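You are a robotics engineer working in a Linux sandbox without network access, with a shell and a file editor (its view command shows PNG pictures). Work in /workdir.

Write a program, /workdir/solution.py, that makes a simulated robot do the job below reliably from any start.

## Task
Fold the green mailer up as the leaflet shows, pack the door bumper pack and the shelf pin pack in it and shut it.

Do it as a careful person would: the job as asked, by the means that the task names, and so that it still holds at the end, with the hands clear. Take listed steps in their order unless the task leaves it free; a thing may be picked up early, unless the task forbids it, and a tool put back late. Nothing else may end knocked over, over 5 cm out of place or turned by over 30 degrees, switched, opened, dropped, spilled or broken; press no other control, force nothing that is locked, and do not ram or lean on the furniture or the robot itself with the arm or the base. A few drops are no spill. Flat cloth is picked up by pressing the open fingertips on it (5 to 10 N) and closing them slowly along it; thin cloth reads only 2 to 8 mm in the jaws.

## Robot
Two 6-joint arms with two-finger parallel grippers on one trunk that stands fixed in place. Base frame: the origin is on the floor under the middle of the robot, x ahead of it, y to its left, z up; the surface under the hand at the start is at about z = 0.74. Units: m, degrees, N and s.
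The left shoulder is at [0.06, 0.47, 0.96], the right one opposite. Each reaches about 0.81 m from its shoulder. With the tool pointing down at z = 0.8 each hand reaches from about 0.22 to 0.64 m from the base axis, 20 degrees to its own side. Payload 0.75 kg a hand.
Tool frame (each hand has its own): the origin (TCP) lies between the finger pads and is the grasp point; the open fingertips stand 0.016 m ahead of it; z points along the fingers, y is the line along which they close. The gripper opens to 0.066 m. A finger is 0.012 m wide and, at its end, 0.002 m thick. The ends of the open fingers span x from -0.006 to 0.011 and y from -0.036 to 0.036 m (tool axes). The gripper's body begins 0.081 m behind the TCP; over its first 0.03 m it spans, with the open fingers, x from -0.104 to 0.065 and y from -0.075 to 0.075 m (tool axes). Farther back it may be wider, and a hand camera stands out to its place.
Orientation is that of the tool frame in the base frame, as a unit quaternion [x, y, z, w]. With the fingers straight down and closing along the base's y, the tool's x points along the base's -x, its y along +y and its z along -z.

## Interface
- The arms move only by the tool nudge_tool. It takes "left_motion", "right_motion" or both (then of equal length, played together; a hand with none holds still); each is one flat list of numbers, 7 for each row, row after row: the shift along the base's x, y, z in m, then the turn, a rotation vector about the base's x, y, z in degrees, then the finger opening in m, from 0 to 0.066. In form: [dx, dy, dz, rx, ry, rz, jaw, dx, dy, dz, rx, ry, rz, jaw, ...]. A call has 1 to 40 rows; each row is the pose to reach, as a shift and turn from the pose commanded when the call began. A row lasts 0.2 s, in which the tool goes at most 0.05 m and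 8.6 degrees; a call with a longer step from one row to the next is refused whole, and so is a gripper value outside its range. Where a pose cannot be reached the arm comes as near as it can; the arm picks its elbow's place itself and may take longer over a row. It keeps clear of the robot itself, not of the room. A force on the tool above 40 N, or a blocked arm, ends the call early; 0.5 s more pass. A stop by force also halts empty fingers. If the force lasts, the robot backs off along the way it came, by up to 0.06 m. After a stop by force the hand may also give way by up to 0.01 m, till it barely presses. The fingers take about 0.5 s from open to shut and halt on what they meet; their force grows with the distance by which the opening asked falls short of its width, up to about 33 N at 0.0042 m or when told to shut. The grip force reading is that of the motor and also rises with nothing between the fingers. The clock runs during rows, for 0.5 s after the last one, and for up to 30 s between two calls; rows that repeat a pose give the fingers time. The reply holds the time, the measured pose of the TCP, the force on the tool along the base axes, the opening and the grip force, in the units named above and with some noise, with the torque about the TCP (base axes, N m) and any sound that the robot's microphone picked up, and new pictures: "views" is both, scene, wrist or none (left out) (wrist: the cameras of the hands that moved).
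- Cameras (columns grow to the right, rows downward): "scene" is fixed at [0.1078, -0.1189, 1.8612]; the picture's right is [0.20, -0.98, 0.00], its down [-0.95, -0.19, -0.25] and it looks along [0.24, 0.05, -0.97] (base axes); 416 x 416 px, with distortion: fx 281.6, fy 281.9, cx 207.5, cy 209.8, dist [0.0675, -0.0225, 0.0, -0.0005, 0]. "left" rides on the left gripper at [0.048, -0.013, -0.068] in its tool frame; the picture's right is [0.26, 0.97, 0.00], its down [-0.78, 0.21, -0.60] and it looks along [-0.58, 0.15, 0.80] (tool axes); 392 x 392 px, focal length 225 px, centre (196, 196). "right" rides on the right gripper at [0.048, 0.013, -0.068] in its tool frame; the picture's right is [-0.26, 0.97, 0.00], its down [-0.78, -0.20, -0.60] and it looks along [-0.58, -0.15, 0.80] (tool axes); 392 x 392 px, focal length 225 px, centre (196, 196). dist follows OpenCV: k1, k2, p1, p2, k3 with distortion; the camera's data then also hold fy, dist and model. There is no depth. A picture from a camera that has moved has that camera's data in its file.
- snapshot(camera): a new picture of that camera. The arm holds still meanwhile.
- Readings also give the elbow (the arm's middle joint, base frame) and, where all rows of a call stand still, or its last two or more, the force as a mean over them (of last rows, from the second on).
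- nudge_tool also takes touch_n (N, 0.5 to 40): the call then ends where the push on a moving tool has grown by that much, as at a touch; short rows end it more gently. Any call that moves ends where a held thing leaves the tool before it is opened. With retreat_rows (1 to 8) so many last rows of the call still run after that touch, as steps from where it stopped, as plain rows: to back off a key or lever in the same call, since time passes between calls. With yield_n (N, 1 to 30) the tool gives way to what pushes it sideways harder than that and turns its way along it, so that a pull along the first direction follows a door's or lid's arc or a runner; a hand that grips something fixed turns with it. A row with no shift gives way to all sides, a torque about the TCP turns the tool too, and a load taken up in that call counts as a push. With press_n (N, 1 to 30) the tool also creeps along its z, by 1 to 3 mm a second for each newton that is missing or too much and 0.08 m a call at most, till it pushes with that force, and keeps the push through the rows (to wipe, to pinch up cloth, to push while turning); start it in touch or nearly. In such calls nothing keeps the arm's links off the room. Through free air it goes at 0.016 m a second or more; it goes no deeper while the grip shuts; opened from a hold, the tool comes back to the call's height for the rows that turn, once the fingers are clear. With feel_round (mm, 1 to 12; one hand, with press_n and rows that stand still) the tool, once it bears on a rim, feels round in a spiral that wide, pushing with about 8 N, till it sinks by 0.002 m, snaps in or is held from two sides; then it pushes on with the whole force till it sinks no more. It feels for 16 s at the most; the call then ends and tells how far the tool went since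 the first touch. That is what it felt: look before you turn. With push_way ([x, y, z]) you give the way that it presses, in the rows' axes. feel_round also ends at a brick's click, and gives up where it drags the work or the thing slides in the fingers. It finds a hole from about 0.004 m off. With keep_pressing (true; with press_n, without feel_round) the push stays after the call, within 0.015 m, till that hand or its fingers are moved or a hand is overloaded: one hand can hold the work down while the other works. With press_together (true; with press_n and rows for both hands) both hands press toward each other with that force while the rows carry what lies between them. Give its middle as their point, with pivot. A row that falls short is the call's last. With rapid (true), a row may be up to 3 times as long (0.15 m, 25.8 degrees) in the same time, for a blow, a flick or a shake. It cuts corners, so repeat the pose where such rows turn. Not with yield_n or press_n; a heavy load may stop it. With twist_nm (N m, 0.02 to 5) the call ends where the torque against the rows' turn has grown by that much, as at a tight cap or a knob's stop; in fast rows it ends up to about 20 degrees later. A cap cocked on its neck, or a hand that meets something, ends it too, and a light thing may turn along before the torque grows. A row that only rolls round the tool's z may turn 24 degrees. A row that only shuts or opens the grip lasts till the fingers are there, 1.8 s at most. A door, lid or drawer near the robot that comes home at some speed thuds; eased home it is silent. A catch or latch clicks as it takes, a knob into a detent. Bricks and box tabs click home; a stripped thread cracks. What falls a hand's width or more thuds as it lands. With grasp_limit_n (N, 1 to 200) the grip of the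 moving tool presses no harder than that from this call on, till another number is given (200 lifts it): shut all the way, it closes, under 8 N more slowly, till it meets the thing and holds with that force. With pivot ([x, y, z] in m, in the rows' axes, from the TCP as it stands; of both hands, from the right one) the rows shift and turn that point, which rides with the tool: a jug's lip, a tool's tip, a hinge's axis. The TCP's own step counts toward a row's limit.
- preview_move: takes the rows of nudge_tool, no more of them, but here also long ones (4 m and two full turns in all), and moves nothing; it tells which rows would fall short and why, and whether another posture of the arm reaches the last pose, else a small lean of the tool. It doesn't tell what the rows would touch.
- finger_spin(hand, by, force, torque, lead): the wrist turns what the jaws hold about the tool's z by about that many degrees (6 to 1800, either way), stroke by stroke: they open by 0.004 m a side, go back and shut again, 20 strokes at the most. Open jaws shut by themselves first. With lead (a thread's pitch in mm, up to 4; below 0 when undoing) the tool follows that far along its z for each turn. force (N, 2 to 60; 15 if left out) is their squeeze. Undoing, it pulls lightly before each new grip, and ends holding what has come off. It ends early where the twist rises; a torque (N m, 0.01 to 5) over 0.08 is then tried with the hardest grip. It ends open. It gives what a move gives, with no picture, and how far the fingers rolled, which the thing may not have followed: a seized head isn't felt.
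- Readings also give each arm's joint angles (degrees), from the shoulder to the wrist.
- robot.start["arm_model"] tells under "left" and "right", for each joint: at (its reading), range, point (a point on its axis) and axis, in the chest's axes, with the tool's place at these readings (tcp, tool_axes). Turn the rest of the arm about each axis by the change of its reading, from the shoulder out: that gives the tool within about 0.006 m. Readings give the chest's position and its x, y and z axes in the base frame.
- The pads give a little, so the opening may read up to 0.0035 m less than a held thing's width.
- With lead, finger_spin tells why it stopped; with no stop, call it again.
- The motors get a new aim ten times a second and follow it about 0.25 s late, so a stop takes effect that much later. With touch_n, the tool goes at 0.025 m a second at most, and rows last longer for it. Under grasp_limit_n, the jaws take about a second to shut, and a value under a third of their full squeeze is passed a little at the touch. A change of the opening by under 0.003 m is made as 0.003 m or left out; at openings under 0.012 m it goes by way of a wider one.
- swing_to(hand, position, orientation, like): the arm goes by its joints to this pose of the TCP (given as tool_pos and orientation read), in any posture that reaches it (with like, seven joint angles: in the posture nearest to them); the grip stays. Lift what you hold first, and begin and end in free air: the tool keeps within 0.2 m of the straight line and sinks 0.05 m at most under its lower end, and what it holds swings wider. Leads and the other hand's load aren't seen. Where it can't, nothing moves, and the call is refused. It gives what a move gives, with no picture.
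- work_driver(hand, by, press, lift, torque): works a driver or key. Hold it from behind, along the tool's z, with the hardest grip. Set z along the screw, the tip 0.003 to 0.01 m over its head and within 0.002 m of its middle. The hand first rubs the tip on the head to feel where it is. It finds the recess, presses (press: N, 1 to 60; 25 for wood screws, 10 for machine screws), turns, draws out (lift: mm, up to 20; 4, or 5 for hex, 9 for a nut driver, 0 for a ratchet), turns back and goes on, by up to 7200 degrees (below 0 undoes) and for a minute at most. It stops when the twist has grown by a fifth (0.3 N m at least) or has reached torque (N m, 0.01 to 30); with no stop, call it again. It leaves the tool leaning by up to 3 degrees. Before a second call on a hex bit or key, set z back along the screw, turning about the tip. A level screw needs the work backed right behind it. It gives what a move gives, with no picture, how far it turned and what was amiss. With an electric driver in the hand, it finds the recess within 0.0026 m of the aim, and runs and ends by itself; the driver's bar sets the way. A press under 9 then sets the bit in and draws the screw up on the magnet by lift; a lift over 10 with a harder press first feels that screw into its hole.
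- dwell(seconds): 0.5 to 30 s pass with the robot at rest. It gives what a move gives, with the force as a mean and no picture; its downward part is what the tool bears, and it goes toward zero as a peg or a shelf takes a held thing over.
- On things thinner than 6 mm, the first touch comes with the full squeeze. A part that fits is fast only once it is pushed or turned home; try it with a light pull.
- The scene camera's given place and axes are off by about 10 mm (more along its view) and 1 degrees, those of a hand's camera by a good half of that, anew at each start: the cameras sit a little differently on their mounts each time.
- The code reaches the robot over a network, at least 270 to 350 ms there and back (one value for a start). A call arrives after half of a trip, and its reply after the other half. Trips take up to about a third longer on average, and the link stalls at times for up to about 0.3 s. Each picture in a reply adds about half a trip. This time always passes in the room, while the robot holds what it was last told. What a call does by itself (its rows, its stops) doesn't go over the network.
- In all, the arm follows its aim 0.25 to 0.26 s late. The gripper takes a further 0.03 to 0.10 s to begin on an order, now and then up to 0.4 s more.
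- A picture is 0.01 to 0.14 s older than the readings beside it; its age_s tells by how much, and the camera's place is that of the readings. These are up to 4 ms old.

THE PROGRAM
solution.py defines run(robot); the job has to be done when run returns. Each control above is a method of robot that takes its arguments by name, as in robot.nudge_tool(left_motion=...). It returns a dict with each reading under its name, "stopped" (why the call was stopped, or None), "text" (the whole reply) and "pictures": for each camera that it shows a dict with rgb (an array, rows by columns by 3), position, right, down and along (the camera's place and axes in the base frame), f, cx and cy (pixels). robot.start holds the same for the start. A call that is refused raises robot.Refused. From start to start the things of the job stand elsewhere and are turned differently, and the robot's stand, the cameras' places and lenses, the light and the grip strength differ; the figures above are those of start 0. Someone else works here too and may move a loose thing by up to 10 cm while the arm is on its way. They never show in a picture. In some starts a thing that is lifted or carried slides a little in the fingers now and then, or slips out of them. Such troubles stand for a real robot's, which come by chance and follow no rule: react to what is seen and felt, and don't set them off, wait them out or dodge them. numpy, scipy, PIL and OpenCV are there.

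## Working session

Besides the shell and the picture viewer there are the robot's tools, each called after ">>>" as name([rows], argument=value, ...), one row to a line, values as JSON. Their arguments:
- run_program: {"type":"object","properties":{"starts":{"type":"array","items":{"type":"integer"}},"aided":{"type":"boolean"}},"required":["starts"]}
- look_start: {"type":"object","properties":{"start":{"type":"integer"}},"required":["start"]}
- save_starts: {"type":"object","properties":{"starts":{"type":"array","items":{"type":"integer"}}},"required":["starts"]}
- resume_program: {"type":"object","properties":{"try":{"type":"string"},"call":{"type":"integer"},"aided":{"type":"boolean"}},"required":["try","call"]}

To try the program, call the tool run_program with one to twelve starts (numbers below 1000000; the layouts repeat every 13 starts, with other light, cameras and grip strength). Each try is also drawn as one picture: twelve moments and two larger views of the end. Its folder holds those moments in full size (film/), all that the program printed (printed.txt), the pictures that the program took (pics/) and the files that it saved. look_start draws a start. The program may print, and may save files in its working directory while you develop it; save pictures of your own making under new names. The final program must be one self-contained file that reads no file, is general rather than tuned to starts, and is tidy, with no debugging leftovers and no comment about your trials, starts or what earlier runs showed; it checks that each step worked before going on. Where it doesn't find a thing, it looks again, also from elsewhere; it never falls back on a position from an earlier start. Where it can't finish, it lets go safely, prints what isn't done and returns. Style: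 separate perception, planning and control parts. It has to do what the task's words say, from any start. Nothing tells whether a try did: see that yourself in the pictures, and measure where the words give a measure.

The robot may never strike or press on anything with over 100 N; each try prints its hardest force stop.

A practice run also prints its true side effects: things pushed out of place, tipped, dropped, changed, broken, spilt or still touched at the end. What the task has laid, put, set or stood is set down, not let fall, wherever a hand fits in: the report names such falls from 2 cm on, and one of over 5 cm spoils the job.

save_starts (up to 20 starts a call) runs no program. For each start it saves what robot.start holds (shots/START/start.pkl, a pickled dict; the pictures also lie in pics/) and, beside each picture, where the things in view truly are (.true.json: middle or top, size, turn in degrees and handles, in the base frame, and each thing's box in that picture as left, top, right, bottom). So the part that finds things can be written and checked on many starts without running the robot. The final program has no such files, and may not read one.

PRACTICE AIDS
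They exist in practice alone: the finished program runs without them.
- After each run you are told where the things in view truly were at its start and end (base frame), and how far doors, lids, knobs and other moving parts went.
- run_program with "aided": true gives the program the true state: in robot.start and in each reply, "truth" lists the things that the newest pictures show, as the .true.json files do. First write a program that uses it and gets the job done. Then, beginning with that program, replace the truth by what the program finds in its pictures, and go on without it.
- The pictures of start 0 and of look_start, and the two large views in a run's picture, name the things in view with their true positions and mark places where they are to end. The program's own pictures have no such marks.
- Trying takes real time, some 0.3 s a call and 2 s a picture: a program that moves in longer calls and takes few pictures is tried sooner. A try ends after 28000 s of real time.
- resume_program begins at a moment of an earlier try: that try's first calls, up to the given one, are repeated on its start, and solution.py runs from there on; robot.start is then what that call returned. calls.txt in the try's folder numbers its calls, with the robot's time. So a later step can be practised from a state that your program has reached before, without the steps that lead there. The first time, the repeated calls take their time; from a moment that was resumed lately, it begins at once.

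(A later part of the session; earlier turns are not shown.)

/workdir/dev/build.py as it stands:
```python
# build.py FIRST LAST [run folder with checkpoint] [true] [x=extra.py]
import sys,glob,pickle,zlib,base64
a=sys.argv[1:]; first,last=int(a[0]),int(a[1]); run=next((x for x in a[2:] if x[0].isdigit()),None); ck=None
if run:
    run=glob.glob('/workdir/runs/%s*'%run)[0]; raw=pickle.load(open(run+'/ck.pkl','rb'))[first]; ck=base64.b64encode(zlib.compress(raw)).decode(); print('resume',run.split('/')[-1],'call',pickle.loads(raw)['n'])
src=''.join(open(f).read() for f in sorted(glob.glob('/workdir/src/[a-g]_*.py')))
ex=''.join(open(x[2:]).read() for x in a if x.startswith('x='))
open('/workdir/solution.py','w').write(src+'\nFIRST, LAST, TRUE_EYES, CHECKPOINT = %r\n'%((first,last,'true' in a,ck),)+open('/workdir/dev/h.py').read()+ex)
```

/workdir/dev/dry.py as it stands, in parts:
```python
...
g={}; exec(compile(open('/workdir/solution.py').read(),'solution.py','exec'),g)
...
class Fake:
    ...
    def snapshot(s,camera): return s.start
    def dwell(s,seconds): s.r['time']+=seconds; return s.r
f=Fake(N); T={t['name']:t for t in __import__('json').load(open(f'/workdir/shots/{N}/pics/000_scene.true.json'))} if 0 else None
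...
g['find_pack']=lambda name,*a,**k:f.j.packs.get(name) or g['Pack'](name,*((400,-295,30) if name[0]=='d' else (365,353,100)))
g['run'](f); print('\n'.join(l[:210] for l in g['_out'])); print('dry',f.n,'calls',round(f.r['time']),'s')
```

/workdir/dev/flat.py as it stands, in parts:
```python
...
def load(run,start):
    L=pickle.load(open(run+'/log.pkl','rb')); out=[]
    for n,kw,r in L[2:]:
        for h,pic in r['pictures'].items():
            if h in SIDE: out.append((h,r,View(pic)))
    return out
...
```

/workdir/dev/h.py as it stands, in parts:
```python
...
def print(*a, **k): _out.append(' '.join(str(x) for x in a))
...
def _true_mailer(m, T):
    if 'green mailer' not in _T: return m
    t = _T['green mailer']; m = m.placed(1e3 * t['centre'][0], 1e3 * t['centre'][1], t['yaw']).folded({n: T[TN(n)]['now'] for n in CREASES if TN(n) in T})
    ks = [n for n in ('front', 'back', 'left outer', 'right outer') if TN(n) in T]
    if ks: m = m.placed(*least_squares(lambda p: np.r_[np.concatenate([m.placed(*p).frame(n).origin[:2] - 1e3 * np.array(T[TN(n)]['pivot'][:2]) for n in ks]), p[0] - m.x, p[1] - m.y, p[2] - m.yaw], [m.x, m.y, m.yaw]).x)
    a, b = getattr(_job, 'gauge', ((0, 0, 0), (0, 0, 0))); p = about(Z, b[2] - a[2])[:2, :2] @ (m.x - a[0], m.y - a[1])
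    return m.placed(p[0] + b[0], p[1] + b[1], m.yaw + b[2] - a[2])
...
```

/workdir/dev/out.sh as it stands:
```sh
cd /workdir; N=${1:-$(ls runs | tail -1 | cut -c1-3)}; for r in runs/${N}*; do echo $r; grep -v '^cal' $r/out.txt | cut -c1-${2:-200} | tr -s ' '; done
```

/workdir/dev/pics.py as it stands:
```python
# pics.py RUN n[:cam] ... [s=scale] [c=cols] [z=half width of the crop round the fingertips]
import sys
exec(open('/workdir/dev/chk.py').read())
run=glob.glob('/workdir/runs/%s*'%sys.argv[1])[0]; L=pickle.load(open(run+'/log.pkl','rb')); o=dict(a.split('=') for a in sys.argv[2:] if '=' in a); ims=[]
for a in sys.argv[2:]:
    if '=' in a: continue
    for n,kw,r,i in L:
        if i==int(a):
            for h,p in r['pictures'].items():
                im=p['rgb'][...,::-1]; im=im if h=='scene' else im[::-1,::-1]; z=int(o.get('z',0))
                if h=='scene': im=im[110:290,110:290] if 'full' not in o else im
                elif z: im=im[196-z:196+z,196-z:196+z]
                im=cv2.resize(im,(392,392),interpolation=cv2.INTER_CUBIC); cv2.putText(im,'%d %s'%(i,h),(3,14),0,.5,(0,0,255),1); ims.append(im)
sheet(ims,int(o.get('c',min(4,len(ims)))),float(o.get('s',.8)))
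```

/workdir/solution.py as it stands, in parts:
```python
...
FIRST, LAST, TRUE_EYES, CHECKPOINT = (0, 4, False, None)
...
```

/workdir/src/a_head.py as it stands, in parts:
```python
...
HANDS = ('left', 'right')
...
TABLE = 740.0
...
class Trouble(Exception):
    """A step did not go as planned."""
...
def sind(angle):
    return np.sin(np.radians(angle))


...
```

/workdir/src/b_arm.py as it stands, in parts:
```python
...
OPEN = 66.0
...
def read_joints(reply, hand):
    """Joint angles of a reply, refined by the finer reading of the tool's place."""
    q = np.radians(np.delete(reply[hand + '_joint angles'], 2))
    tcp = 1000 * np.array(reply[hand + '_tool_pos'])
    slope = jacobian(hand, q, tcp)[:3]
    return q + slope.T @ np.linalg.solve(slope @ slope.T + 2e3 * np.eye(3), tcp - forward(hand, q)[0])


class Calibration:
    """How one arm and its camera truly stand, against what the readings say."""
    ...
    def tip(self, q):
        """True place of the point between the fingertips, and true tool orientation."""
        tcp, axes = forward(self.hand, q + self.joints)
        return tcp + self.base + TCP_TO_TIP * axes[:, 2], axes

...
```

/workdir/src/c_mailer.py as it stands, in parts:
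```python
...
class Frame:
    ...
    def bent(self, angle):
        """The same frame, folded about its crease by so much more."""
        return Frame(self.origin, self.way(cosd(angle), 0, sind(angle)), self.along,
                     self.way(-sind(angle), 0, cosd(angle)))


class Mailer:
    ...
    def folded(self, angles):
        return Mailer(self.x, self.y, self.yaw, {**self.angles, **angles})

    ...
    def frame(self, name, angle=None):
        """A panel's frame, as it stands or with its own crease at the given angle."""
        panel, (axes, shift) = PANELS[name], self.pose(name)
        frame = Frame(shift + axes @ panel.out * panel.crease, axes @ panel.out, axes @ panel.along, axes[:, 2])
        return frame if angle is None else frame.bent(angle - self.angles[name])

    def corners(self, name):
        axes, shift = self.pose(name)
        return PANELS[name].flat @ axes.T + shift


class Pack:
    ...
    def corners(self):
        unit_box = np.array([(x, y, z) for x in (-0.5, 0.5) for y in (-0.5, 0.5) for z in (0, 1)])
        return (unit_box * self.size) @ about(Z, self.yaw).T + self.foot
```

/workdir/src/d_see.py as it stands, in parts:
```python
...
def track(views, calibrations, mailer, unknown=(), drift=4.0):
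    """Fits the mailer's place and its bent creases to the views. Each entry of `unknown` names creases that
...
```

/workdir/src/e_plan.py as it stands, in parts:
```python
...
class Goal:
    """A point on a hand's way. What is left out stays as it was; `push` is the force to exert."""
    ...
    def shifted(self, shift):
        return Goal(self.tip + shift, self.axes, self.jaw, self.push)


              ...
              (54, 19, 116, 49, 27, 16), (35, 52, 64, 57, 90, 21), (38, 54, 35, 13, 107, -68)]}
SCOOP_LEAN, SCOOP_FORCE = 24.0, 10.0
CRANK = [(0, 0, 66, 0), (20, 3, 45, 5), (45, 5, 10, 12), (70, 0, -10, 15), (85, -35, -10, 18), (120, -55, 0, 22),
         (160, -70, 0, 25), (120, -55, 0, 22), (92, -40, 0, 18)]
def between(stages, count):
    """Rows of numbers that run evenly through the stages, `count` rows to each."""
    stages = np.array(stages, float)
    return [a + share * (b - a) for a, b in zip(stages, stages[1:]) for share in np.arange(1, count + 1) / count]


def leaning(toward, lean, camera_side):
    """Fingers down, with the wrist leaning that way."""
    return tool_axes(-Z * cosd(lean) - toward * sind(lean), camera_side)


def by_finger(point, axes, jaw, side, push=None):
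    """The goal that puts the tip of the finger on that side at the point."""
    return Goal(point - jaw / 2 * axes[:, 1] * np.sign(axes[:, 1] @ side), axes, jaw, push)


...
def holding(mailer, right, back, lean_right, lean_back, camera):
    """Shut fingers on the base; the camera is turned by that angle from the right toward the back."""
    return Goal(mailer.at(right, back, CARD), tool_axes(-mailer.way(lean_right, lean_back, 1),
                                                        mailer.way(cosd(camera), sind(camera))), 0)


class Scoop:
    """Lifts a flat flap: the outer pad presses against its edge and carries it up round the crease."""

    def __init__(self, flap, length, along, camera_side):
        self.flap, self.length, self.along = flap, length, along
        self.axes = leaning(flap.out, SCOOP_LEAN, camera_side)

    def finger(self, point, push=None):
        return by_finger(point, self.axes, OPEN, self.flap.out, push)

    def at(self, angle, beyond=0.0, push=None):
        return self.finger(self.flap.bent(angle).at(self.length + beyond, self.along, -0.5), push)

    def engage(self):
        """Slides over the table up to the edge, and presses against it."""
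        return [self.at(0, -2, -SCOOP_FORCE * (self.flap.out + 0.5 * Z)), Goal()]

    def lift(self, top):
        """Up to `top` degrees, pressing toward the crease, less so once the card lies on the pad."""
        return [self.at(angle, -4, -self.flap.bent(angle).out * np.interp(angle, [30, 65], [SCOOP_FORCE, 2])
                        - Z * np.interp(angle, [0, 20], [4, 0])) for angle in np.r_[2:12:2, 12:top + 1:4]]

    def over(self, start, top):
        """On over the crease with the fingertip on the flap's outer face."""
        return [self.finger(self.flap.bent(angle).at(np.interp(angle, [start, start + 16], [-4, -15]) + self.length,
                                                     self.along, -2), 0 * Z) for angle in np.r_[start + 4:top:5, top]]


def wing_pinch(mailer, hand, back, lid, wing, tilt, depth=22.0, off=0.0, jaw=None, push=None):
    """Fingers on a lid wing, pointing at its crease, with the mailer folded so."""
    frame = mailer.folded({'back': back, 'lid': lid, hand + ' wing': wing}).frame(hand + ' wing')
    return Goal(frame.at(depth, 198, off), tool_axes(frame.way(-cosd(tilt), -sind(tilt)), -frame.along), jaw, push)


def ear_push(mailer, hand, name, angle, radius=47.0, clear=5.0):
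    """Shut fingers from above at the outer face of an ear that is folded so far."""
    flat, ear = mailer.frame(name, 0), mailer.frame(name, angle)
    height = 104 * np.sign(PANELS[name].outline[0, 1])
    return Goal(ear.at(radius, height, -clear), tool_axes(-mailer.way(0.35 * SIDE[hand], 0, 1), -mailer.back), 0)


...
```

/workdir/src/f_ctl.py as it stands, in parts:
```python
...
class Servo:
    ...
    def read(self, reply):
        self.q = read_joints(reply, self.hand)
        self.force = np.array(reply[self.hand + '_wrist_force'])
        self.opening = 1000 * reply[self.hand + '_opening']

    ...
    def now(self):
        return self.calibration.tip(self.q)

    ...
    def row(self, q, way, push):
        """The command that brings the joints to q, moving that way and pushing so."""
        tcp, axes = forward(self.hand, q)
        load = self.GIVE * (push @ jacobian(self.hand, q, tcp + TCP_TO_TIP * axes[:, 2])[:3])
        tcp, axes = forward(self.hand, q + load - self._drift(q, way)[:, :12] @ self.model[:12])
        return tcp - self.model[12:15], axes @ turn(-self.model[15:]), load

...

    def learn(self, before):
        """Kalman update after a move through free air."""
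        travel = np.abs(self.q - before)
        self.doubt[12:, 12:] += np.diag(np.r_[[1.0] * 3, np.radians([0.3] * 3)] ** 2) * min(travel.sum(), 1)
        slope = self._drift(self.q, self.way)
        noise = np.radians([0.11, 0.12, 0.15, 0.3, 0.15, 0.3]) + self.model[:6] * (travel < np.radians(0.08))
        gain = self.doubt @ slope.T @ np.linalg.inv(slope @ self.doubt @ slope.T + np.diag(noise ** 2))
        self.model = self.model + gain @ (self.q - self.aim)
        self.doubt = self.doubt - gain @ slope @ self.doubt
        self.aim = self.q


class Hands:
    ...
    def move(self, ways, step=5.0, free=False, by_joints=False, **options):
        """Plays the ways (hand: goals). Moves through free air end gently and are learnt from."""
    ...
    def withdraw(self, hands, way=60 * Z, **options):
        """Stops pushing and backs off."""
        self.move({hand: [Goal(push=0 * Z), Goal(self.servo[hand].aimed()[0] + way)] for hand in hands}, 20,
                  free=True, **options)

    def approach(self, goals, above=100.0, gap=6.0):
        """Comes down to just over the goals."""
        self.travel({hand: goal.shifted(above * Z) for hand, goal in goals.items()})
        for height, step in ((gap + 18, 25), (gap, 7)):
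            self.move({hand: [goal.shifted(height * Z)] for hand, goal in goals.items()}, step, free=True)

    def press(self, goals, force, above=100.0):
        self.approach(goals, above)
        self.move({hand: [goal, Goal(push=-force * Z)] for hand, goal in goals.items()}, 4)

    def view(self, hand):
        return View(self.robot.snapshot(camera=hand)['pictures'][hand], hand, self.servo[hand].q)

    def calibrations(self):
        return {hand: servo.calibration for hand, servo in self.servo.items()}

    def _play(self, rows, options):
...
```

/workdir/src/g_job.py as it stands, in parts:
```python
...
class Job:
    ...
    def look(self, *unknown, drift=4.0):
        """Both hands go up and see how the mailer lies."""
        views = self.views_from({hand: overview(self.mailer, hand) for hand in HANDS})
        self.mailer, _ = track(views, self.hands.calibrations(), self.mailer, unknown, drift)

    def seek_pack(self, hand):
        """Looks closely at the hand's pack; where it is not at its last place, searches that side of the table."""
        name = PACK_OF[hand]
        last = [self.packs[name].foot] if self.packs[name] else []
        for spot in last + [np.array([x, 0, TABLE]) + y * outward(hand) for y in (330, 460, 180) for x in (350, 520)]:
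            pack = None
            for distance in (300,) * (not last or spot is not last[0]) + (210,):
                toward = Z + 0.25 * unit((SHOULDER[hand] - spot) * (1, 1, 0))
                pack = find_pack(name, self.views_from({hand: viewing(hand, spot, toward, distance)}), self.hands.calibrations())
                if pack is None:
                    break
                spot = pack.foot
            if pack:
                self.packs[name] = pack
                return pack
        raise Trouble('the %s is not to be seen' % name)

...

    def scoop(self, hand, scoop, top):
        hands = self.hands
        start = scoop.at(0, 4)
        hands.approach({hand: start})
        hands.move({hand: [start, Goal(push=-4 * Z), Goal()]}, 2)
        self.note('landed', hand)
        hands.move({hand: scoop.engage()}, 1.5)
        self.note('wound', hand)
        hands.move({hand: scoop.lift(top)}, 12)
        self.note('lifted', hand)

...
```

View /workdir/v/m.png

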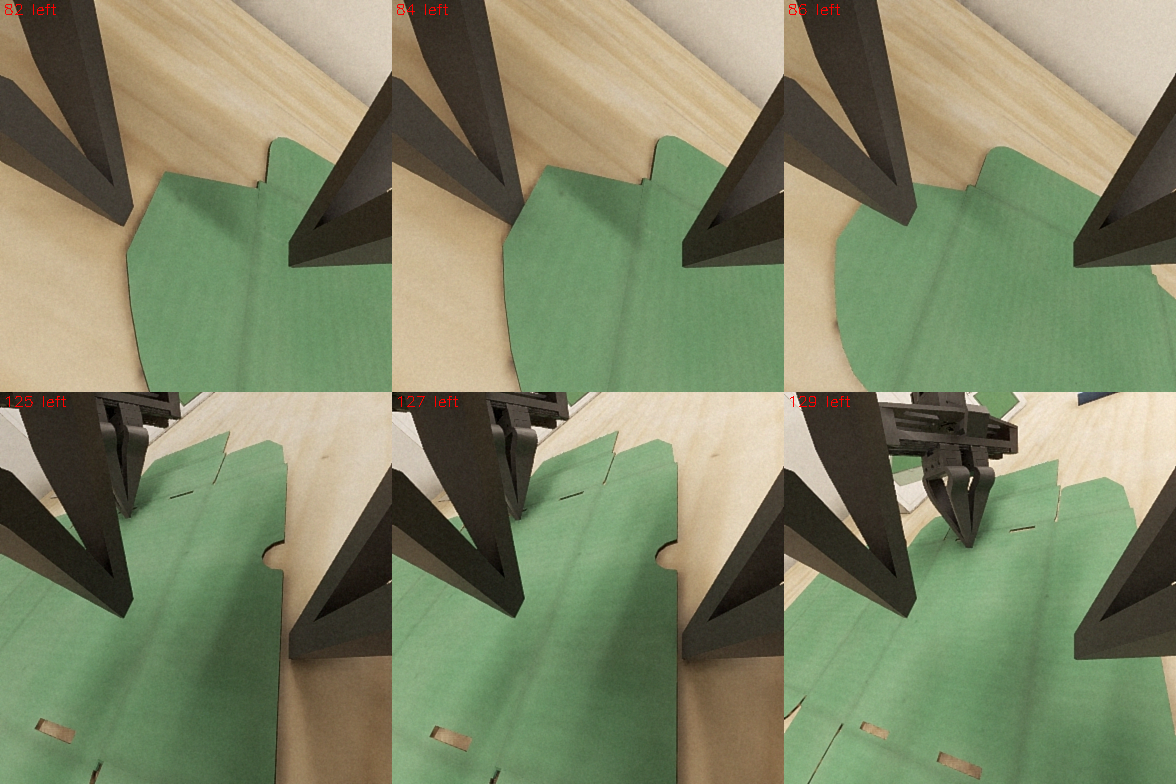

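```bash
cd /workdir; for r in 016 017 018; do echo == $r; sed -n '/^def run(robot)/,/^import pickle as _pk/p' runs/${r}_start4/solution.py | head -22 | cut -c1-260; cut -c1-190 runs/${r}_start4/out.txt | tr -s ' ' | head -$([ $r = 016 ] && echo 40 || echo 4); done
```

```text
== 016
def run(robot):
    b = Hands(robot); cal4(b)
    M = about(Z, -94.4); c = np.array([333.75, 37.93, 740])
    U0, V, _ = M.T
    variants = [(55, 22, 1), (40, 22, 1), (12, 8, 0), (12, 14, 0), (22, 12, 0), (5, 10, 0)]
    for h in ('left',):
        o = OTHER[h]; U = U0 * SIDE[h]; W = lambda u, v, w: c + u * U + v * V + w * Z
        RL = tool_axes(-Z + 0.4 * U, -V); tipL = W(-10, 20, 3)
        b.move({o: [Goal(tipL + 120 * Z - 50 * U, RL, 0)], h: [Goal(W(170, 90, 120), tool_axes(-Z - .3 * U, -V), 66)]}, 30, free=True, by_joints=True)
        for dz in (40, 10): b.move({o: [Goal(tipL + dz * Z)]}, 20, free=True)
        b.move({o: [Goal(tipL), Goal(push=-24 * Z)]}, 4); rd(b, o, M)
        for name, hinge, L, vv in (('back ear', 99.9, 60.4, 92), ('inner wall', 170, 64, 0), ('front ear', 99.9, 60.4, -85)):
          while variants:
            lean, over, ram = variants.pop(0); print('==', h, name, lean, over, ram)
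            R = tool_axes(-Z * cosd(lean) - U * sind(lean), -V); out = R[:, 1] * np.sign(R[:, 1] @ U)
            def at(phi, rad, dz=0.0):
                d = U * cosd(phi) + Z * sind(phi)
                return W(hinge, vv, 2.5 * sind(lean) + dz) + d * rad - 33 * out
            p = at(0, L + 6)
            b.move({h: [Goal(p + 60 * Z, R)]}, 30, free=True, by_joints=True)
            b.move({h: [Goal(p + 20 * Z, R)]}, 20, free=True)
            b.move({h: [Goal(p + 6 * Z)]}, 5, free=True)
 11.3 right miss [ 2.6 -0.7 -0.7] z 2.3 F [-5. 2.4 18.9] op 0.0
== left back ear 55 22 1
down finger u 7.1 z 1.1 F [-0.9 -0.8 5.1] 
in finger u -1.2 z 1.1 F [ 9.1 -3.8 7.2] 
22 finger u -16.0 z 18.7 F [-1.1 2.9 -2.5] 
released finger u 10.5 z 28.5 F [-1.2 3. -2.6] 
== left back ear 40 22 1
down finger u 7.0 z 0.6 F [ 0.7 -0.9 5.1] 
in finger u -2.2 z 0.7 F [12. -6.1 7.6] 
22 finger u -14.3 z 16.8 F [-0.5 -0.9 -2.4] lbe=1
released finger u 9.5 z 26.8 F [-1.7 3.3 -3.7] lbe=1
== left back ear 12 8 0
down finger u 6.4 z -0.4 F [-0.6 -0.4 7.6] lbe=1
in finger u 1.0 z -0.5 F [ 5.7 -4.6 5.8] lbe=1
22 finger u -4.4 z 15.8 F [ 2.7 -0.7 -3.6] lbe=17
released finger u 8.5 z 28.0 F [-2. 4.8 -1.5] lbe=1
== left back ear 12 14 0
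down finger u 6.4 z -0.4 F [-2.1 0.5 7.9] lbe=1
in finger u -2.4 z -0.3 F [ 7.7 -6.3 6.3] lbe=1
22 finger u -4.3 z 12.9 F [ 4. -1. -2.1] lbe=15
released finger u 8.6 z 27.4 F [-2.4 3.4 -2.4] lbe=2
== left back ear 22 12 0
down finger u 7.4 z -0.1 F [-1.7 1.4 7. ] lbe=2
in finger u -0.5 z 0.0 F [ 6.3 -4.6 7.3] lbe=2
22 finger u -5.7 z 15.5 F [ 2.8 0.3 -2.7] lbe=18
released finger u 9.2 z 26.9 F [-2. 3.4 -3.5] lbe=4
== left inner wall 5 10 0
down finger u 5.8 z -0.5 F [-0.6 1.1 5.7] lbe=4
in finger u -1.5 z -0.5 F [ 7.8 -4.8 8.2] lbe=4
22 finger u -3.3 z 19.3 F [ 5.6 -1.9 -2.1] lbe=4 liw=5 low=4 lwt=5
released finger u 8.7 z 30.5 F [-2.5 2.8 -2.7] lbe=4
== 017
def run(robot):
    b = Hands(robot); cal4(b)
    M = about(Z, -94.4); c = np.array([333.75, 37.93, 740])
    U0, V, _ = M.T
    h = 'left'; o = OTHER[h]; U = U0 * SIDE[h]; W = lambda u, v, w: c + u * U + v * V + w * Z
    RL = tool_axes(-Z + 0.5 * U, -V); tipL = W(-35, 10, 3)
    b.move({o: [Goal(tipL + 120 * Z - 50 * U, RL, 0)], h: [Goal(W(170, 90, 120), tool_axes(-Z - .3 * U, -V), 66)]}, 30, free=True, by_joints=True)
    for dz in (40, 10): b.move({o: [Goal(tipL + dz * Z)]}, 20, free=True)
    b.move({o: [Goal(tipL), Goal(push=-24 * Z)]}, 4)
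    def say(t): print('%.0f' % b.reply['time'], t, 'miss', np.array([U, V, Z]) @ b[h].miss(), 'F', np.array([U, V, Z]) @ b[h].force, ' '.join('%s=%.0f' % (SHORT(n), t['now']) for n, t in sorted(truth(b.reply).items()) if abs(t.get('now', 0)) > 0.6))
    for name, hinge, L, vv in (('back ear', 99.9, 60.4, 92), ('outer wall', 103.2, 130.8, 0)):
        lean = 17
        R = tool_axes(-Z * cosd(lean) - U * sind(lean), -V); out = R[:, 1] * np.sign(R[:, 1] @ U)
        def at(phi, rad, dz=0.0, half=33, off=0):
            d = U * cosd(phi) + Z * sind(phi); n = -U * sind(phi) + Z * cosd(phi)
            return W(hinge, vv, 2.5 * sind(lean) + dz) + d * rad - half * out - off * n
        p = at(0, L + 6)
        b.move({h: [Goal(p + 80 * Z, R, 66)]}, 30, free=True, by_joints=True)
        b.move({h: [Goal(p + 20 * Z, R)]}, 20, free=True)
        b.move({h: [Goal(p + 6 * Z)]}, 5, free=True)
        b.move({h: [Goal(p), Goal(push=-3 * Z), Goal()]}, 2)
        b.move({h: [Goal(at(0, L - 11)), Goal()]}, 2)
28 scoop 60 miss [13.9 5.9 1.4] F [ 7.4 -4.1 5.1] lbe=49
30 released miss [0.1 1.8 0.4] F [0. 0.3 1.8] lbe=21
36 90 miss [ 2.5 0.7 -1. ] F [ 1.2 -3.7 0.1] lbe=84
39 released miss [-1.1 0. -0.7] F [-0.9 2.9 -2.7] lbe=42
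== 018
def run(robot):
    b = Hands(robot); cal4(b)
    M = about(Z, -94.6); c = np.array([333.3, 36.8, 740])
    U0, V, _ = M.T
    h = 'left'; U = U0 * SIDE[h]; W = lambda u, v, w: c + u * U + v * V + w * Z
    def say(t): print('%.0f' % b.reply['time'], t, 'F', np.array([U, V, Z]) @ b[h].force, ' '.join('%s=%.1f' % (SHORT(n), t['now']) for n, t in sorted(truth(b.reply).items()) if abs(t.get('now', 0)) > 0.6))
    def at(phi, rad, dz=0.0, off=0):
        d = U * cosd(phi) + Z * sind(phi); n = -U * sind(phi) + Z * cosd(phi)
        return W(99.9, 92, 0.7 + dz) + d * rad - off * n
    R = tool_axes(-Z * cosd(30) - U * sind(30), -V)
    b.move({h: [Goal(at(0, 90, 25), R, 0)]}, 15, free=True)
    def fold(top, hold):
        b.move({h: [Goal(at(0, 70, 10))]}, 15)
        way = [Goal(at(a, 48, 1, 3.5)) for a in np.arange(12, top + 1, 6)]
        b.move({h: way}, 10, views='wrist'); say('fold %d hold %d' % (top, hold))
        if hold: robot.dwell(seconds=hold)
        b.move({h: way[-2::-2] + [Goal(at(0, 75, 15))]}, 20, views='wrist'); say('released')
    fold(90, 0); fold(90, 0); fold(90, 5); fold(90, 25); fold(90, 0)
    b.move({h: [Goal(at(0, 80, 80)), Goal(at(90, 80), tool_axes(-Z - .1 * U, -V)), Goal(at(95, 48))]}, 20)
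    for low in (25, 0):
        way = [Goal(at(a, 48, 1, -3)) for a in np.arange(75, low - 1, -5)]
        b.move({h: way}, 10, views='wrist'); say('back %d' % low)
38 fold 90 hold 0 F [ 3.2 -3.5 1.4] lbe=85.1
40 released F [-2.2 4. -2.1] lbe=41.9
46 fold 90 hold 0 F [ 2.1 -4.2 0.4] lbe=84.5
48 released F [-1.7 2. -1.6] lbe=44.0
```

```bash
cd /workdir; cat > dev/e15.py <<'E'
def _exp(s):
    hands, h = s.hands, 'left'; r = hands.robot
    hands.press({'right': holding(s.mailer, 0, 45, 0.45, -0.5, 58)}, 28); first = True
    for lean, force in ((24, 4), (24, 8), (24, 14), (14, 4), (14, 8), (14, 14), (5, 4), (5, 8), (-5, 6)):
        r.fresh = {}; r.snapshot(camera='scene'); m = _true_mailer(s.mailer, r.fresh); f = m.frame('left wing', 0)
        sc = Scoop(f, 54.3, 203, -m.back); sc.axes = leaning(f.out, lean, -m.back); lift = (2 * sind(abs(lean)) - 1) * Z
        def st():
            r.fresh = {}; r.snapshot(camera=h); k = _true_mailer(s.mailer, r.fresh); g = k.frame('left wing'); p, R = hands[h].now()
            d = p + hands[h].opening / 2 * R[:, 1] * np.sign(R[:, 1] @ f.out) - g.at(54.3, 203)
            return k['left wing'], '%.1f(%.1f,%.1f,%.1f F%.0f)' % (k['left wing'], d @ g.out, d @ g.normal, d @ g.along, hands[h].force @ g.out)
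        start = sc.at(0, 3.5).shifted(lift)
        hands.approach({h: start}, 100 if first else 26); first = False
        hands.move({h: [start, Goal(push=-3 * Z), Goal()]}, 2); t = [st()[1]]
        hands.move({h: [sc.at(0, -2, -10 * f.out - 4 * Z).shifted(lift), Goal()]}, 1.5); t.append(st()[1])
        hands.move({h: [sc.at(a, -1, -force * f.bent(a).out - z * Z).shifted(lift) for a, z in ((0, 1), (3, 0), (7, 0), (11, 0))]}, 6)
        for i in range(5):
            a, x = st(); t.append(x)
            if a < 3 and not r.dry: break
            r.dwell(seconds=0.5 + i / 2)
        print((lean, force), *t)
        hands.move({h: [Goal(push=0 * Z), sc.at(11, 12)]}, 8)
Job.back_wall = _exp
E
python3 dev/build.py 3 3 022 x=dev/e15.py; python3 dev/dry.py 4 | tail -3
```

```text
resume 022_start4 call 73
  File "solution.py", line 1113, in _exp
    hands.move({h: [sc.at(0, -2, -10 * f.out - 4 * Z).shifted(lift), Goa
dry 64 calls 191 s
```

```bash
cd /workdir; sed -i "s/l\[:210\] for l in g\['_out'\]/l[-420:] if 'File' in l else l[:210] for l in g['_out']/" dev/dry.py; python3 dev/dry.py 4 | tail -7
```

```text
    paths = {hand: self.path(hand, goals, step, by_joints) for hand, goals in ways.items()}
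                   ~~~~~~~~~^^^^^^^^^^^^^^^^^^^^^^^^^^^^^^
  File "solution.py", line 787, in path
    raise Trouble('the %s hand cannot reach %s' % (hand, np.round(end)))
Trouble: the left hand cannot reach [592. 232. 737.]

dry 64 calls 191 s
```

```bash
cd /workdir; sed -i 's/, (-5, 6))/, (10, 6))/' dev/e15.py; python3 dev/build.py 3 3 022 x=dev/e15.py; python3 dev/dry.py 4 | tail -2
```

```text
resume 022_start4 call 73
== end call 257 t 203
dry 67 calls 203 s
```

>>> resume_program(try="022_start4", call=73, aided=true)

```text
start 4: the program ran to its end; ended at 440 s after 171 calls; force stops 0; side effects: spares is still touched; picture: runs/023_start4/film.png
truly, at the start (base frame, m): green mailer middle [0.334, 0.038, 0.741], turned -94.0 degrees; door bumper pack middle [0.454, -0.21, 0.749], turned 110.0 degrees; green mailer inside top [0.338, 0.038, 0.743], turned -94.0 degrees; shelf pin pack middle [0.48, 0.357, 0.749], turned -172.0 degrees; green mailer right outer wall middle [0.323, -0.097, 0.741], turned to 0.0 degrees (shut 90.0, open 0.0); green mailer right wall top middle [0.321, -0.131, 0.741], turned to 0.0 degrees (shut 90.0, open 0.0); green mailer right back ear middle [0.418, -0.098, 0.741], turned to 0.0 degrees (shut 90.0, open 0.0); green mailer right inner wall middle [0.318, -0.166, 0.741], turned to 0.0 degrees (shut 90.0, open 0.0); green mailer right front ear middle [0.23, -0.083, 0.741], turned to -0.0 degrees (shut 90.0, open 0.0); green mailer back wall middle [0.429, 0.031, 0.741], turned to -0.0 degrees (shut 90.0, open 0.0); green mailer front wall middle [0.239, 0.045, 0.741], turned to 0.0 degrees (shut 90.0, open 0.0); green mailer left wall top middle [0.347, 0.207, 0.741], turned to 0.0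 degrees (shut 90.0, open 0.0); green mailer right lid wing middle [0.515, -0.092, 0.741], turned to 0.0 degrees (shut 90.0, open 0.0); green mailer left inner wall middle [0.349, 0.241, 0.741], turned to 0.0 degrees (shut 90.0, open 0.0); green mailer left outer wall middle [0.344, 0.173, 0.741], turned to 0.0 degrees (shut 90.0, open 0.0); green mailer lid middle [0.523, 0.023, 0.741], turned to -0.0 degrees (shut 90.0, open 0.0)
truly, at the end (base frame, m): green mailer middle [0.408, 0.088, 0.741], turned -84.0 degrees; door bumper pack middle [0.358, -0.371, 0.749], turned 1.0 degrees; green mailer inside top [0.412, 0.088, 0.743], turned -84.0 degrees; shelf pin pack middle [0.332, 0.455, 0.749], turned -179.0 degrees; green mailer left lid wing middle [0.585, 0.222, 0.742], turned to 0.2 degrees (shut 90.0, open 0.0); green mailer back wall middle [0.503, 0.098, 0.741], turned to 0.0 degrees (shut 90.0, open 0.0); green mailer left back ear middle [0.488, 0.225, 0.742], turned to 0.1 degrees (shut 90.0, open 0.0); green mailer lid middle [0.596, 0.107, 0.742], turned to 0.0 degrees (shut 90.0, open 0.0); green mailer right back ear middle [0.515, -0.031, 0.742], turned to 0.1 degrees (shut 90.0, open 0.0); green mailer right outer wall middle [0.422, -0.047, 0.742], turned to 0.1 degrees (shut 90.0, open 0.0); green mailer front wall middle [0.313, 0.078, 0.742], turned to 0.1 degrees (shut 90.0, open 0.0); green mailer left outer wall middle [0.394, 0.222, 0.742], turned to 0.0 degrees (shut 90.0, open 0.0); green mailer tuck flap middle [0.686, 0.117, 0.742], turned to -0.0 degrees (shut 90.0, open 0.0); green mailer right wall top middle [0.425, -0.081, 0.742], turned to 0.1 degrees (shut 90.0, open 0.0); green mailer left wall top middle [0.39, 0.257, 0.742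], turned to 0.1 degrees (shut 90.0, open 0.0); green mailer right front ear middle [0.327, -0.05, 0.742], turned to 0.0 degrees (shut 90.0, open 0.0)
truly, parts that move: green mailer right outer wall turns from 90 (shut) to 0 (open) degrees: 0 at the start, 0 to 0.1 on the way, 0.1 at the end; green mailer right wall top turns from 90 (shut) to 0 (open) degrees: 0 at the start, 0 to 0.1 on the way, 0.1 at the end; green mailer right back ear turns from 90 (shut) to 0 (open) degrees: 0 at the start, 0 to 0.1 on the way, 0.1 at the end; green mailer right inner wall turns from 90 (shut) to 0 (open) degrees: 0 at the start, 0 to 0 on the way, -0 at the end; green mailer right front ear turns from 90 (shut) to 0 (open) degrees: -0 at the start, -0 to -0 on the way, 0 at the end; green mailer back wall turns from 90 (shut) to 0 (open) degrees: -0 at the start, -0 to 2 on the way, 0 at the end; green mailer front wall turns from 90 (shut) to 0 (open) degrees: 0 at the start, 0 to 0.1 on the way, 0.1 at the end; green mailer left wall top turns from 90 (shut) to 0 (open) degrees: 0 at the start, 0 to 0.1 on the way, 0.1 at the end
```

```bash
sh /workdir/dev/out.sh "" 260
```

```text
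runs/023_start4
== step 3 fold the back wall call 73 t 193
(24, 4) 0.0(3.5,-0.1,0.4 F1) -0.0(-0.0,-0.1,1.0 F9) 0.4(-6.8,5.4,-4.6 F-1)
(24, 8) 0.4(3.3,-0.7,1.0 F-2) 0.5(-0.1,-0.6,0.9 F8) 5.5(-0.2,-0.9,0.6 F1) 6.1(-0.2,-1.4,0.6 F1) 6.6(0.3,-2.7,0.4 F1) 7.4(0.2,-4.0,0.4 F1) 0.2(0.2,6.9,0.3 F1)
(24, 14) 0.2(2.9,-0.5,1.4 F-0) 0.2(-0.3,0.0,1.9 F6) 6.0(-0.4,-0.2,1.5 F5) 6.7(-0.4,-0.9,1.5 F5) 7.6(0.0,-1.8,1.5 F5) 8.6(-0.0,-2.8,1.5 F5) 9.6(1.1,-3.9,1.0 F5)
(14, 4) -0.1(3.4,-0.6,1.2 F-0) -0.0(0.0,-0.6,1.1 F8) 4.0(0.1,-1.0,0.1 F1) 4.7(0.1,-1.9,0.1 F1) 5.4(0.1,-2.6,0.1 F1) 0.7(0.1,5.0,-0.0 F2)
(14, 8) 0.7(4.5,-1.1,0.6 F-3) 1.0(0.9,-1.8,-1.0 F11) 5.8(0.6,-2.3,-1.2 F2) 6.5(0.5,-3.2,-1.2 F2) 7.4(0.5,-4.0,-1.2 F2) 8.3(0.4,-4.9,-1.2 F2) 8.8(0.3,-6.1,-1.3 F2)
(14, 14) 0.2(2.9,-0.6,1.3 F1) 0.3(-0.1,-1.2,1.6 F9) 5.9(-0.1,-1.0,1.5 F3) 6.7(-0.1,-1.7,1.5 F3) 7.6(-0.2,-2.6,1.5 F3) 8.3(0.4,-3.5,0.8 F3) 9.1(0.3,-4.5,0.8 F3)
(5, 4) 0.6(4.1,-1.7,0.9 F-1) 0.6(-0.3,-1.7,2.2 F11) 3.8(-0.4,-2.7,1.9 F2) 4.6(-0.5,-3.7,1.9 F2) 5.4(-0.5,-4.5,1.9 F2) 6.1(-0.6,-5.6,1.9 F2) 6.6(-0.8,-6.6,1.9 F1)
(5, 8) 0.4(3.2,-1.4,1.8 F-3) 0.3(0.1,-1.2,1.7 F7) 5.8(-0.5,-1.8,1.5 F0) 5.8(-0.6,-2.5,1.6 F0) 5.9(-0.7,-3.1,1.6 F0) 6.4(-0.7,-4.1,1.6 F0) 6.9(-0.6,-5.0,1.3 F0)
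(10, 6) 0.4(3.7,-1.3,-0.0 F2) 0.3(-0.6,-1.3,0.9 F10) 4.5(-0.5,-1.9,0.7 F3) 5.3(-0.5,-2.9,0.7 F3) 6.1(0.1,-3.7,0.1 F3) 6.9(0.7,-4.5,-0.2 F2) 7.7(0.6,-5.3,-0.2 F2)
== end call 244 t 440
```

```bash
cd /workdir; cat > /tmp/a.py <<'E'
exec(open('dev/chk.py').read())
L=pickle.load(open('runs/023_start4/log.pkl','rb')); ck=pickle.loads(pickle.load(open('runs/023_start4/ck.pkl','rb'))[3]); cal=Calibration('left',ck['S']['left']['calibration'])
k=0
for n,kw,r,i in L:
    if 'left_tool_pos' in r: p,R=cal.tip(read_joints(r,'left')); t=r['time']; F=r['left_wrist_force']; o=R[:,1]*np.sign(R[1,1]); tip=p+500*r['left_opening']*o
    if n=='snapshot' and kw['camera']=='left' and (90<i<135 or 225<i):
        T={x['name'][13:]:x for x in r['truth']}; g=lambda n:T.get(n,{}).get('now')
        print(i,'t%.1f'%t,'tip',tip,'back',g('back wall'),'lid',g('lid'),'wing',g('left lid wing'),'c',T['left lid wing']['centre'],'piv',T['left lid wing']['pivot'],F)
E
python3 /tmp/a.py; python3 dev/pics.py 023 99 101 103 105 107 109 z=100 c=6 s=.55
```

```text
94 t233.8 tip [585.4 265.9 741.2] back 0.0 lid -0.0 wing 0.4 c [0.573, 0.237, 0.742] piv [0.574, 0.213, 0.742] [2.4, -1.2, 5.6]
96 t236.1 tip [586.3 261.3 741.3] back 0.0 lid -0.0 wing 0.5 c [0.574, 0.236, 0.742] piv [0.575, 0.212, 0.742] [-6.6, 7.3, 4.4]
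98 t238.2 tip [586.  260.9 748.7] back 1.2 lid 0.0 wing 5.5 c [0.574, 0.235, 0.746] piv [0.575, 0.212, 0.744] [1.8, 1.8, -2.7]
100 t240.0 tip [586.  260.7 749.4] back 1.2 lid 0.0 wing 6.1 c [0.574, 0.235, 0.747] piv [0.575, 0.212, 0.744] [1.6, 3.2, -2.6]
102 t242.3 tip [586.5 260.4 750.6] back 1.4 lid 0.2 wing 6.6 c [0.574, 0.235, 0.748] piv [0.575, 0.212, 0.745] [1.1, 4.5, -3.1]
104 t245.0 tip [586.3 260.3 752. ] back 1.6 lid 0.2 wing 7.4 c [0.574, 0.235, 0.748] piv [0.575, 0.211, 0.745] [-1.3, 3.3, -2.8]
106 t248.3 tip [581.6 245.9 754.1] back -0.0 lid 0.1 wing 0.2 c [0.574, 0.235, 0.742] piv [0.575, 0.211, 0.742] [0.9, -0.4, -3.4]
113 t258.1 tip [586.7 263.8 741.3] back -0.0 lid 0.1 wing 0.2 c [0.574, 0.235, 0.742] piv [0.575, 0.211, 0.742] [0.9, -0.3, 6.7]
115 t260.4 tip [588.6 259.5 741.9] back 0.0 lid 0.1 wing 0.2 c [0.575, 0.234, 0.742] piv [0.576, 0.21, 0.742] [-2.4, 5.2, 1.4]
117 t262.7 tip [589.6 257.6 749.5] back 1.0 lid 0.1 wing 6.0 c [0.576, 0.232, 0.746] piv [0.577, 0.208, 0.744] [1.5, 5.6, -3.3]
119 t264.4 tip [589.8 257.3 750.4] back 1.0 lid 0.1 wing 6.7 c [0.576, 0.232, 0.747] piv [0.577, 0.208, 0.744] [1.2, 4.7, -3.2]
121 t266.7 tip [589.9 257.  751. ] back 1.0 lid 0.1 wing 7.6 c [0.576, 0.232, 0.747] piv [0.577, 0.208, 0.744] [1.3, 4.4, -3.3]
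123 t269.5 tip [590.  256.8 752. ] back 1.0 lid 0.1 wing 8.6 c [0.576, 0.231, 0.747] piv [0.577, 0.208, 0.744] [1.4, 4.6, -2.9]
125 t272.8 tip [590.3 256.5 752.9] back 1.0 lid 0.1 wing 9.6 c [0.577, 0.231, 0.748] piv [0.577, 0.208, 0.744] [0.2, 5.2, -2.7]
133 t287.2 tip [589.6 260.1 740.9] back 0.0 lid 0.1 wing -0.1 c [0.577, 0.231, 0.742] piv [0.577, 0.207, 0.742] [2.2, 0.1, 9.4]
230 t419.5 tip [598.  252.1 740.7] back -0.0 lid 0.1 wing 0.4 c [0.585, 0.223, 0.742] piv [0.584, 0.199, 0.742] [-4.7, 1.5, 6.5]
232 t421.8 tip [599.4 247.9 740.7] back 0.0 lid 0.1 wing 0.3 c [0.585, 0.223, 0.742] piv [0.584, 0.199, 0.742] [-9.4, 8.6, 4.2]
234 t424.1 tip [599.2 247.9 748.2] back 1.6 lid 0.3 wing 4.5 c [0.585, 0.223, 0.747] piv [0.584, 0.199, 0.745] [1.5, 3.0, -3.0]
236 t425.9 tip [599.5 247.8 749.2] back 1.7 lid 0.3 wing 5.3 c [0.585, 0.223, 0.748] piv [0.584, 0.199, 0.745] [1.3, 2.7, -3.4]
238 t428.2 tip [599.3 247.8 750. ] back 1.7 lid 0.3 wing 6.1 c [0.585, 0.223, 0.748] piv [0.584, 0.199, 0.745] [4.3, 1.2, -2.5]
240 t430.9 tip [599.4 247.6 750.9] back 1.7 lid 0.3 wing 6.9 c [0.585, 0.222, 0.748] piv [0.585, 0.199, 0.745] [3.6, 1.1, -2.2]
242 t434.2 tip [599.8 247.5 751.7] back 1.7 lid 0.3 wing 7.7 c [0.585, 0.222, 0.749] piv [0.585, 0.199, 0.746] [2.4, 1.6, -2.8]Traceback (most recent call last):
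  File "/workdir/dev/pics.py", line 14, in <module>
    sheet(ims,int(o.get('c',min(4,len(ims)))),float(o.get('s',.8)))
    ~~~~~^^^^^^^^^^^^^^^^^^^^^^^^^^^^^^^^^^^^^^^^^^^^^^^^^^^^^^^^^^
  File "<string>", line 80, in sheet
    return _nx.concatenate(arrs, 0, dtype=dtype, casting=casting)
           ~~~~~~~~~~~~~~~^^^^^^^^^^^^^^^^^^^^^^^^^^^^^^^^^^^^^^^
ValueError: need at least one array to concatenate
```

```bash
cd /workdir
python3 - <<'E'
p='src/e_plan.py'; s=open(p).read()
a=s.index('class Scoop'); b=s.index('def wing_pinch')
s=s[:a]+'''class Scoop:
    """Works a flap that lies on the table with the pad of the open hand's outer finger."""

    def __init__(self, flap, length, along, camera_side):
        self.flap, self.length, self.along = flap, length, along
        self.axes = leaning(flap.out, SCOOP_LEAN, camera_side)

    def at(self, angle, beyond=0.0, off=-0.7, push=None):
        """The fingertip so far beyond the edge of the flap at that angle."""
        point = self.flap.bent(angle).at(self.length + beyond, self.along, off)
        return by_finger(point, self.axes, OPEN, self.flap.out, push)

    def engage(self):
        """Slides over the table up to the edge, and presses against it."""
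        return [self.at(0, -2, push=-SCOOP_FORCE * self.flap.out - 4 * Z), Goal()]

    def lift(self, top=48):
        """Friction carries the edge up; the finger goes ever deeper, so that the push never lapses."""
        way = [self.at(angle, -2 - min(angle, 30) / 6, push=-SCOOP_FORCE * self.flap.bent(angle).out)
               for angle in np.r_[0, 3, 6:top + 1:6]]
        return way + [Goal()] * 3 + [self.at(top, 0, push=0 * Z), self.at(top - 8, 14), self.hover()]

    def hover(self):
        return self.at(0, 14, 22)

    def under(self, top):
        """Under the raised edge and on round the crease."""
        return [self.at(0, 8, 2), self.at(0, -8, 2)] + [self.at(angle, -15, -2) for angle in np.r_[10:top:6, top]]


'''+s[b:]
s=s.replace("SCOOP_LEAN, SCOOP_FORCE = 24.0, 10.0","SCOOP_LEAN, SCOOP_FORCE = 22.0, 13.0")
s=s.replace("CRANK = [(0, 0, 66, 0), (20, 3, 45, 5),","CRANK = [(0, 0, 45, 0), (20, 3, 35, 5),")
s=s.replace('''def ear_push(''','''def wing_entry(mailer, hand):
    """One finger slides under the raised wing of the flat lid; then the hand shuts on it."""
    flat, pinch = mailer.frame(hand + ' wing', 0), wing_pinch(mailer, hand, *CRANK[0])
    way = [by_finger(flat.at(out, 198, up), pinch.axes, OPEN, flat.out) for out, up in ((72, 16), (66, 2.5), (28, 3.5))]
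    return way + [wing_pinch(mailer, hand, *CRANK[0], off=max(jaw / 2 - 3, 0), jaw=jaw) for jaw in (60, 48, 36, 24, 12, 0, 0, 0)]


def ear_push(''')
open(p,'w').write(s)

p='src/f_ctl.py'; s=open(p).read()
s=s.replace('''        self.move({hand: [goal, Goal(push=-force * Z)] for hand, goal in goals.items()}, 4)
''','''        self.move({hand: [goal, Goal(push=-force * Z)] for hand, goal in goals.items()}, 4)
        self._play({hand: [self.servo[hand].at_ease()] for hand in goals}, {})

    def dwell(self, seconds):
        self.reply = self.robot.dwell(seconds=seconds)
        for servo in self.servo.values():
            servo.read(self.reply)
''')
s=s.replace('''    def learn(self''','''    def at_ease(self):
        """A row that stays in place with nothing added for friction, so that the arm does not creep on."""
        return self.row(self.aim, np.zeros(6), self.push)[:2], self.aim, np.zeros(6), self.jaw, self.push

    def learn(self''')
open(p,'w').write(s)

p='src/g_job.py'; s=open(p).read()
a=s.index('    def scoop(self')
s=s[:a]+'''    def raise_edge(self, hand, scoop_on, edge, *unknown):
        """Lifts a flat flap by its edge till it stays up far enough for a finger to get under it."""
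        hands = self.hands
        hands.approach({hand: scoop_on(self.mailer).hover()}, 80, 0)
        self.glance(hand)
        for _ in range(5):
            if self.mailer.corners(edge)[:, 2].max() > TABLE + 13:
                return
            scoop = scoop_on(self.mailer)
            hands.move({hand: [scoop.at(0, 3, 5)]}, 7, free=True)
            hands.move({hand: [scoop.at(0, 3), Goal(push=-3 * Z), Goal()]}, 2)
            hands.move({hand: scoop.engage()}, 1.5)
            self.note('wound', hand)
            hands.move({hand: scoop.lift()[:-3]}, 9)
            self.note('lifted', hand)
            hands.move({hand: scoop.lift()[-3:]}, 9, free=True)
            self.glance(hand, *unknown)
        raise Trouble('the %s flap does not come up' % edge)

    def back_wall(self):
        hands = self.hands
        hands.press({'right': holding(self.mailer, 0, 45, 0.45, -0.5, 58)}, 28)
        self.raise_edge('left', lambda mailer: Scoop(mailer.frame('left wing', 0), 54.3, 200, -mailer.back),
                        'left wing', {'left wing': range(0, 40, 5)})
        mailer = self.mailer
        pinch = lambda *stage, **more: wing_pinch(mailer, 'left', *stage, **more)
        entry = wing_entry(mailer, 'left')
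        hands.move({'left': entry[:1]}, 10, free=True)
        hands.move({'left': entry[1:]}, 6)
        self.note('pinched', 'left')
        hands.withdraw(['right'], 15 * Z)
        hands.press({'right': holding(mailer, 19, -27, 0.27, -0.57, 58)}, 24, 25)
        last = CRANK[0]
        for stage in CRANK[1:]:
            hands.move({'left': [pinch(*row) for row in between([last, stage], 6)]}, 8)
            self.note(stage, 'left', ('left', 'right'))
            last = stage
            if stage[0] == 160:
                hands.dwell(5)
        hands.move({'left': [Goal(jaw=40), Goal(), Goal(), pinch(*last, depth=85)]}, 15)
        hands.withdraw(['right'], 80 * Z - 40 * mailer.back)
        self.mailer = mailer.folded({'back': 90, 'lid': -40, 'left wing': 10})
        self.look({'back': range(0, 130, 15), 'lid': range(-60, 30, 15)}, {'left wing': range(-10, 80, 15)})

    def front_wall(self):
        hands = self.hands
        hands.press({'right': holding(self.mailer, 79, 23, 0.6, -0.11, -120)}, 28)
        scoop_on = lambda mailer: Scoop(mailer.frame('front', 0), 62.6, -45, -mailer.right)
        self.raise_edge('left', scoop_on, 'front', {'front': range(0, 40, 5)})
        way = scoop_on(self.mailer).under(160)
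        hands.move({'left': way}, 8)
        self.note('over', 'left')
        hands.dwell(5)
        hands.move({'left': way[:12:-1]}, 12)
        self.note('back', 'left')
        hands.withdraw(HANDS, 70 * Z)
        self.mailer = self.mailer.folded({'front': 90})
        self.look({'front': range(0, 130, 10)})
'''
s=s.replace('''    def seek_pack(''','''    def glance(self, hand, *unknown):
        """A look with that hand's camera from where it is."""
        self.mailer, _ = track([self.hands.view(hand)], self.hands.calibrations(), self.mailer, unknown)

    def seek_pack(''')
open(p,'w').write(s)
p='dev/dry.py'; s=open(p).read()
s=s.replace("g['run'](f);","""def fake_track(views,cals,m,unknown=(),drift=4):
    for grp in unknown:
        m=m.folded({n:(10 if n.split()[-1] in('top','inner') else 20) for n in grp if m[n]==0 and n not in ('back','lid') and 'outer' not in n})
    return m,dict.fromkeys(g['CREASES'],1.)
g['track']=fake_track
g['run'](f);""")
open(p,'w').write(s)
E
python3 dev/build.py 3 4 022; python3 dev/dry.py 4
```

```text
resume 022_start4 call 73
== step 3 fold the back wall call 73 t 0
   15 back_wall hands.move({'left': entry[1:]}, 6) :: l.fing/lw -1 l.tip/lw -1
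== step 4 fold the front wall call 110 t 100
   35 front_wall hands.press({'right': holding(self.mailer, 79, 23, :: r.d405/rw 8
   46 front_wall hands.move({'left': way}, 8) :: l.fing/front -1 l.tip/front -1
== end call 132 t 160
dry 49 calls 160 s
```

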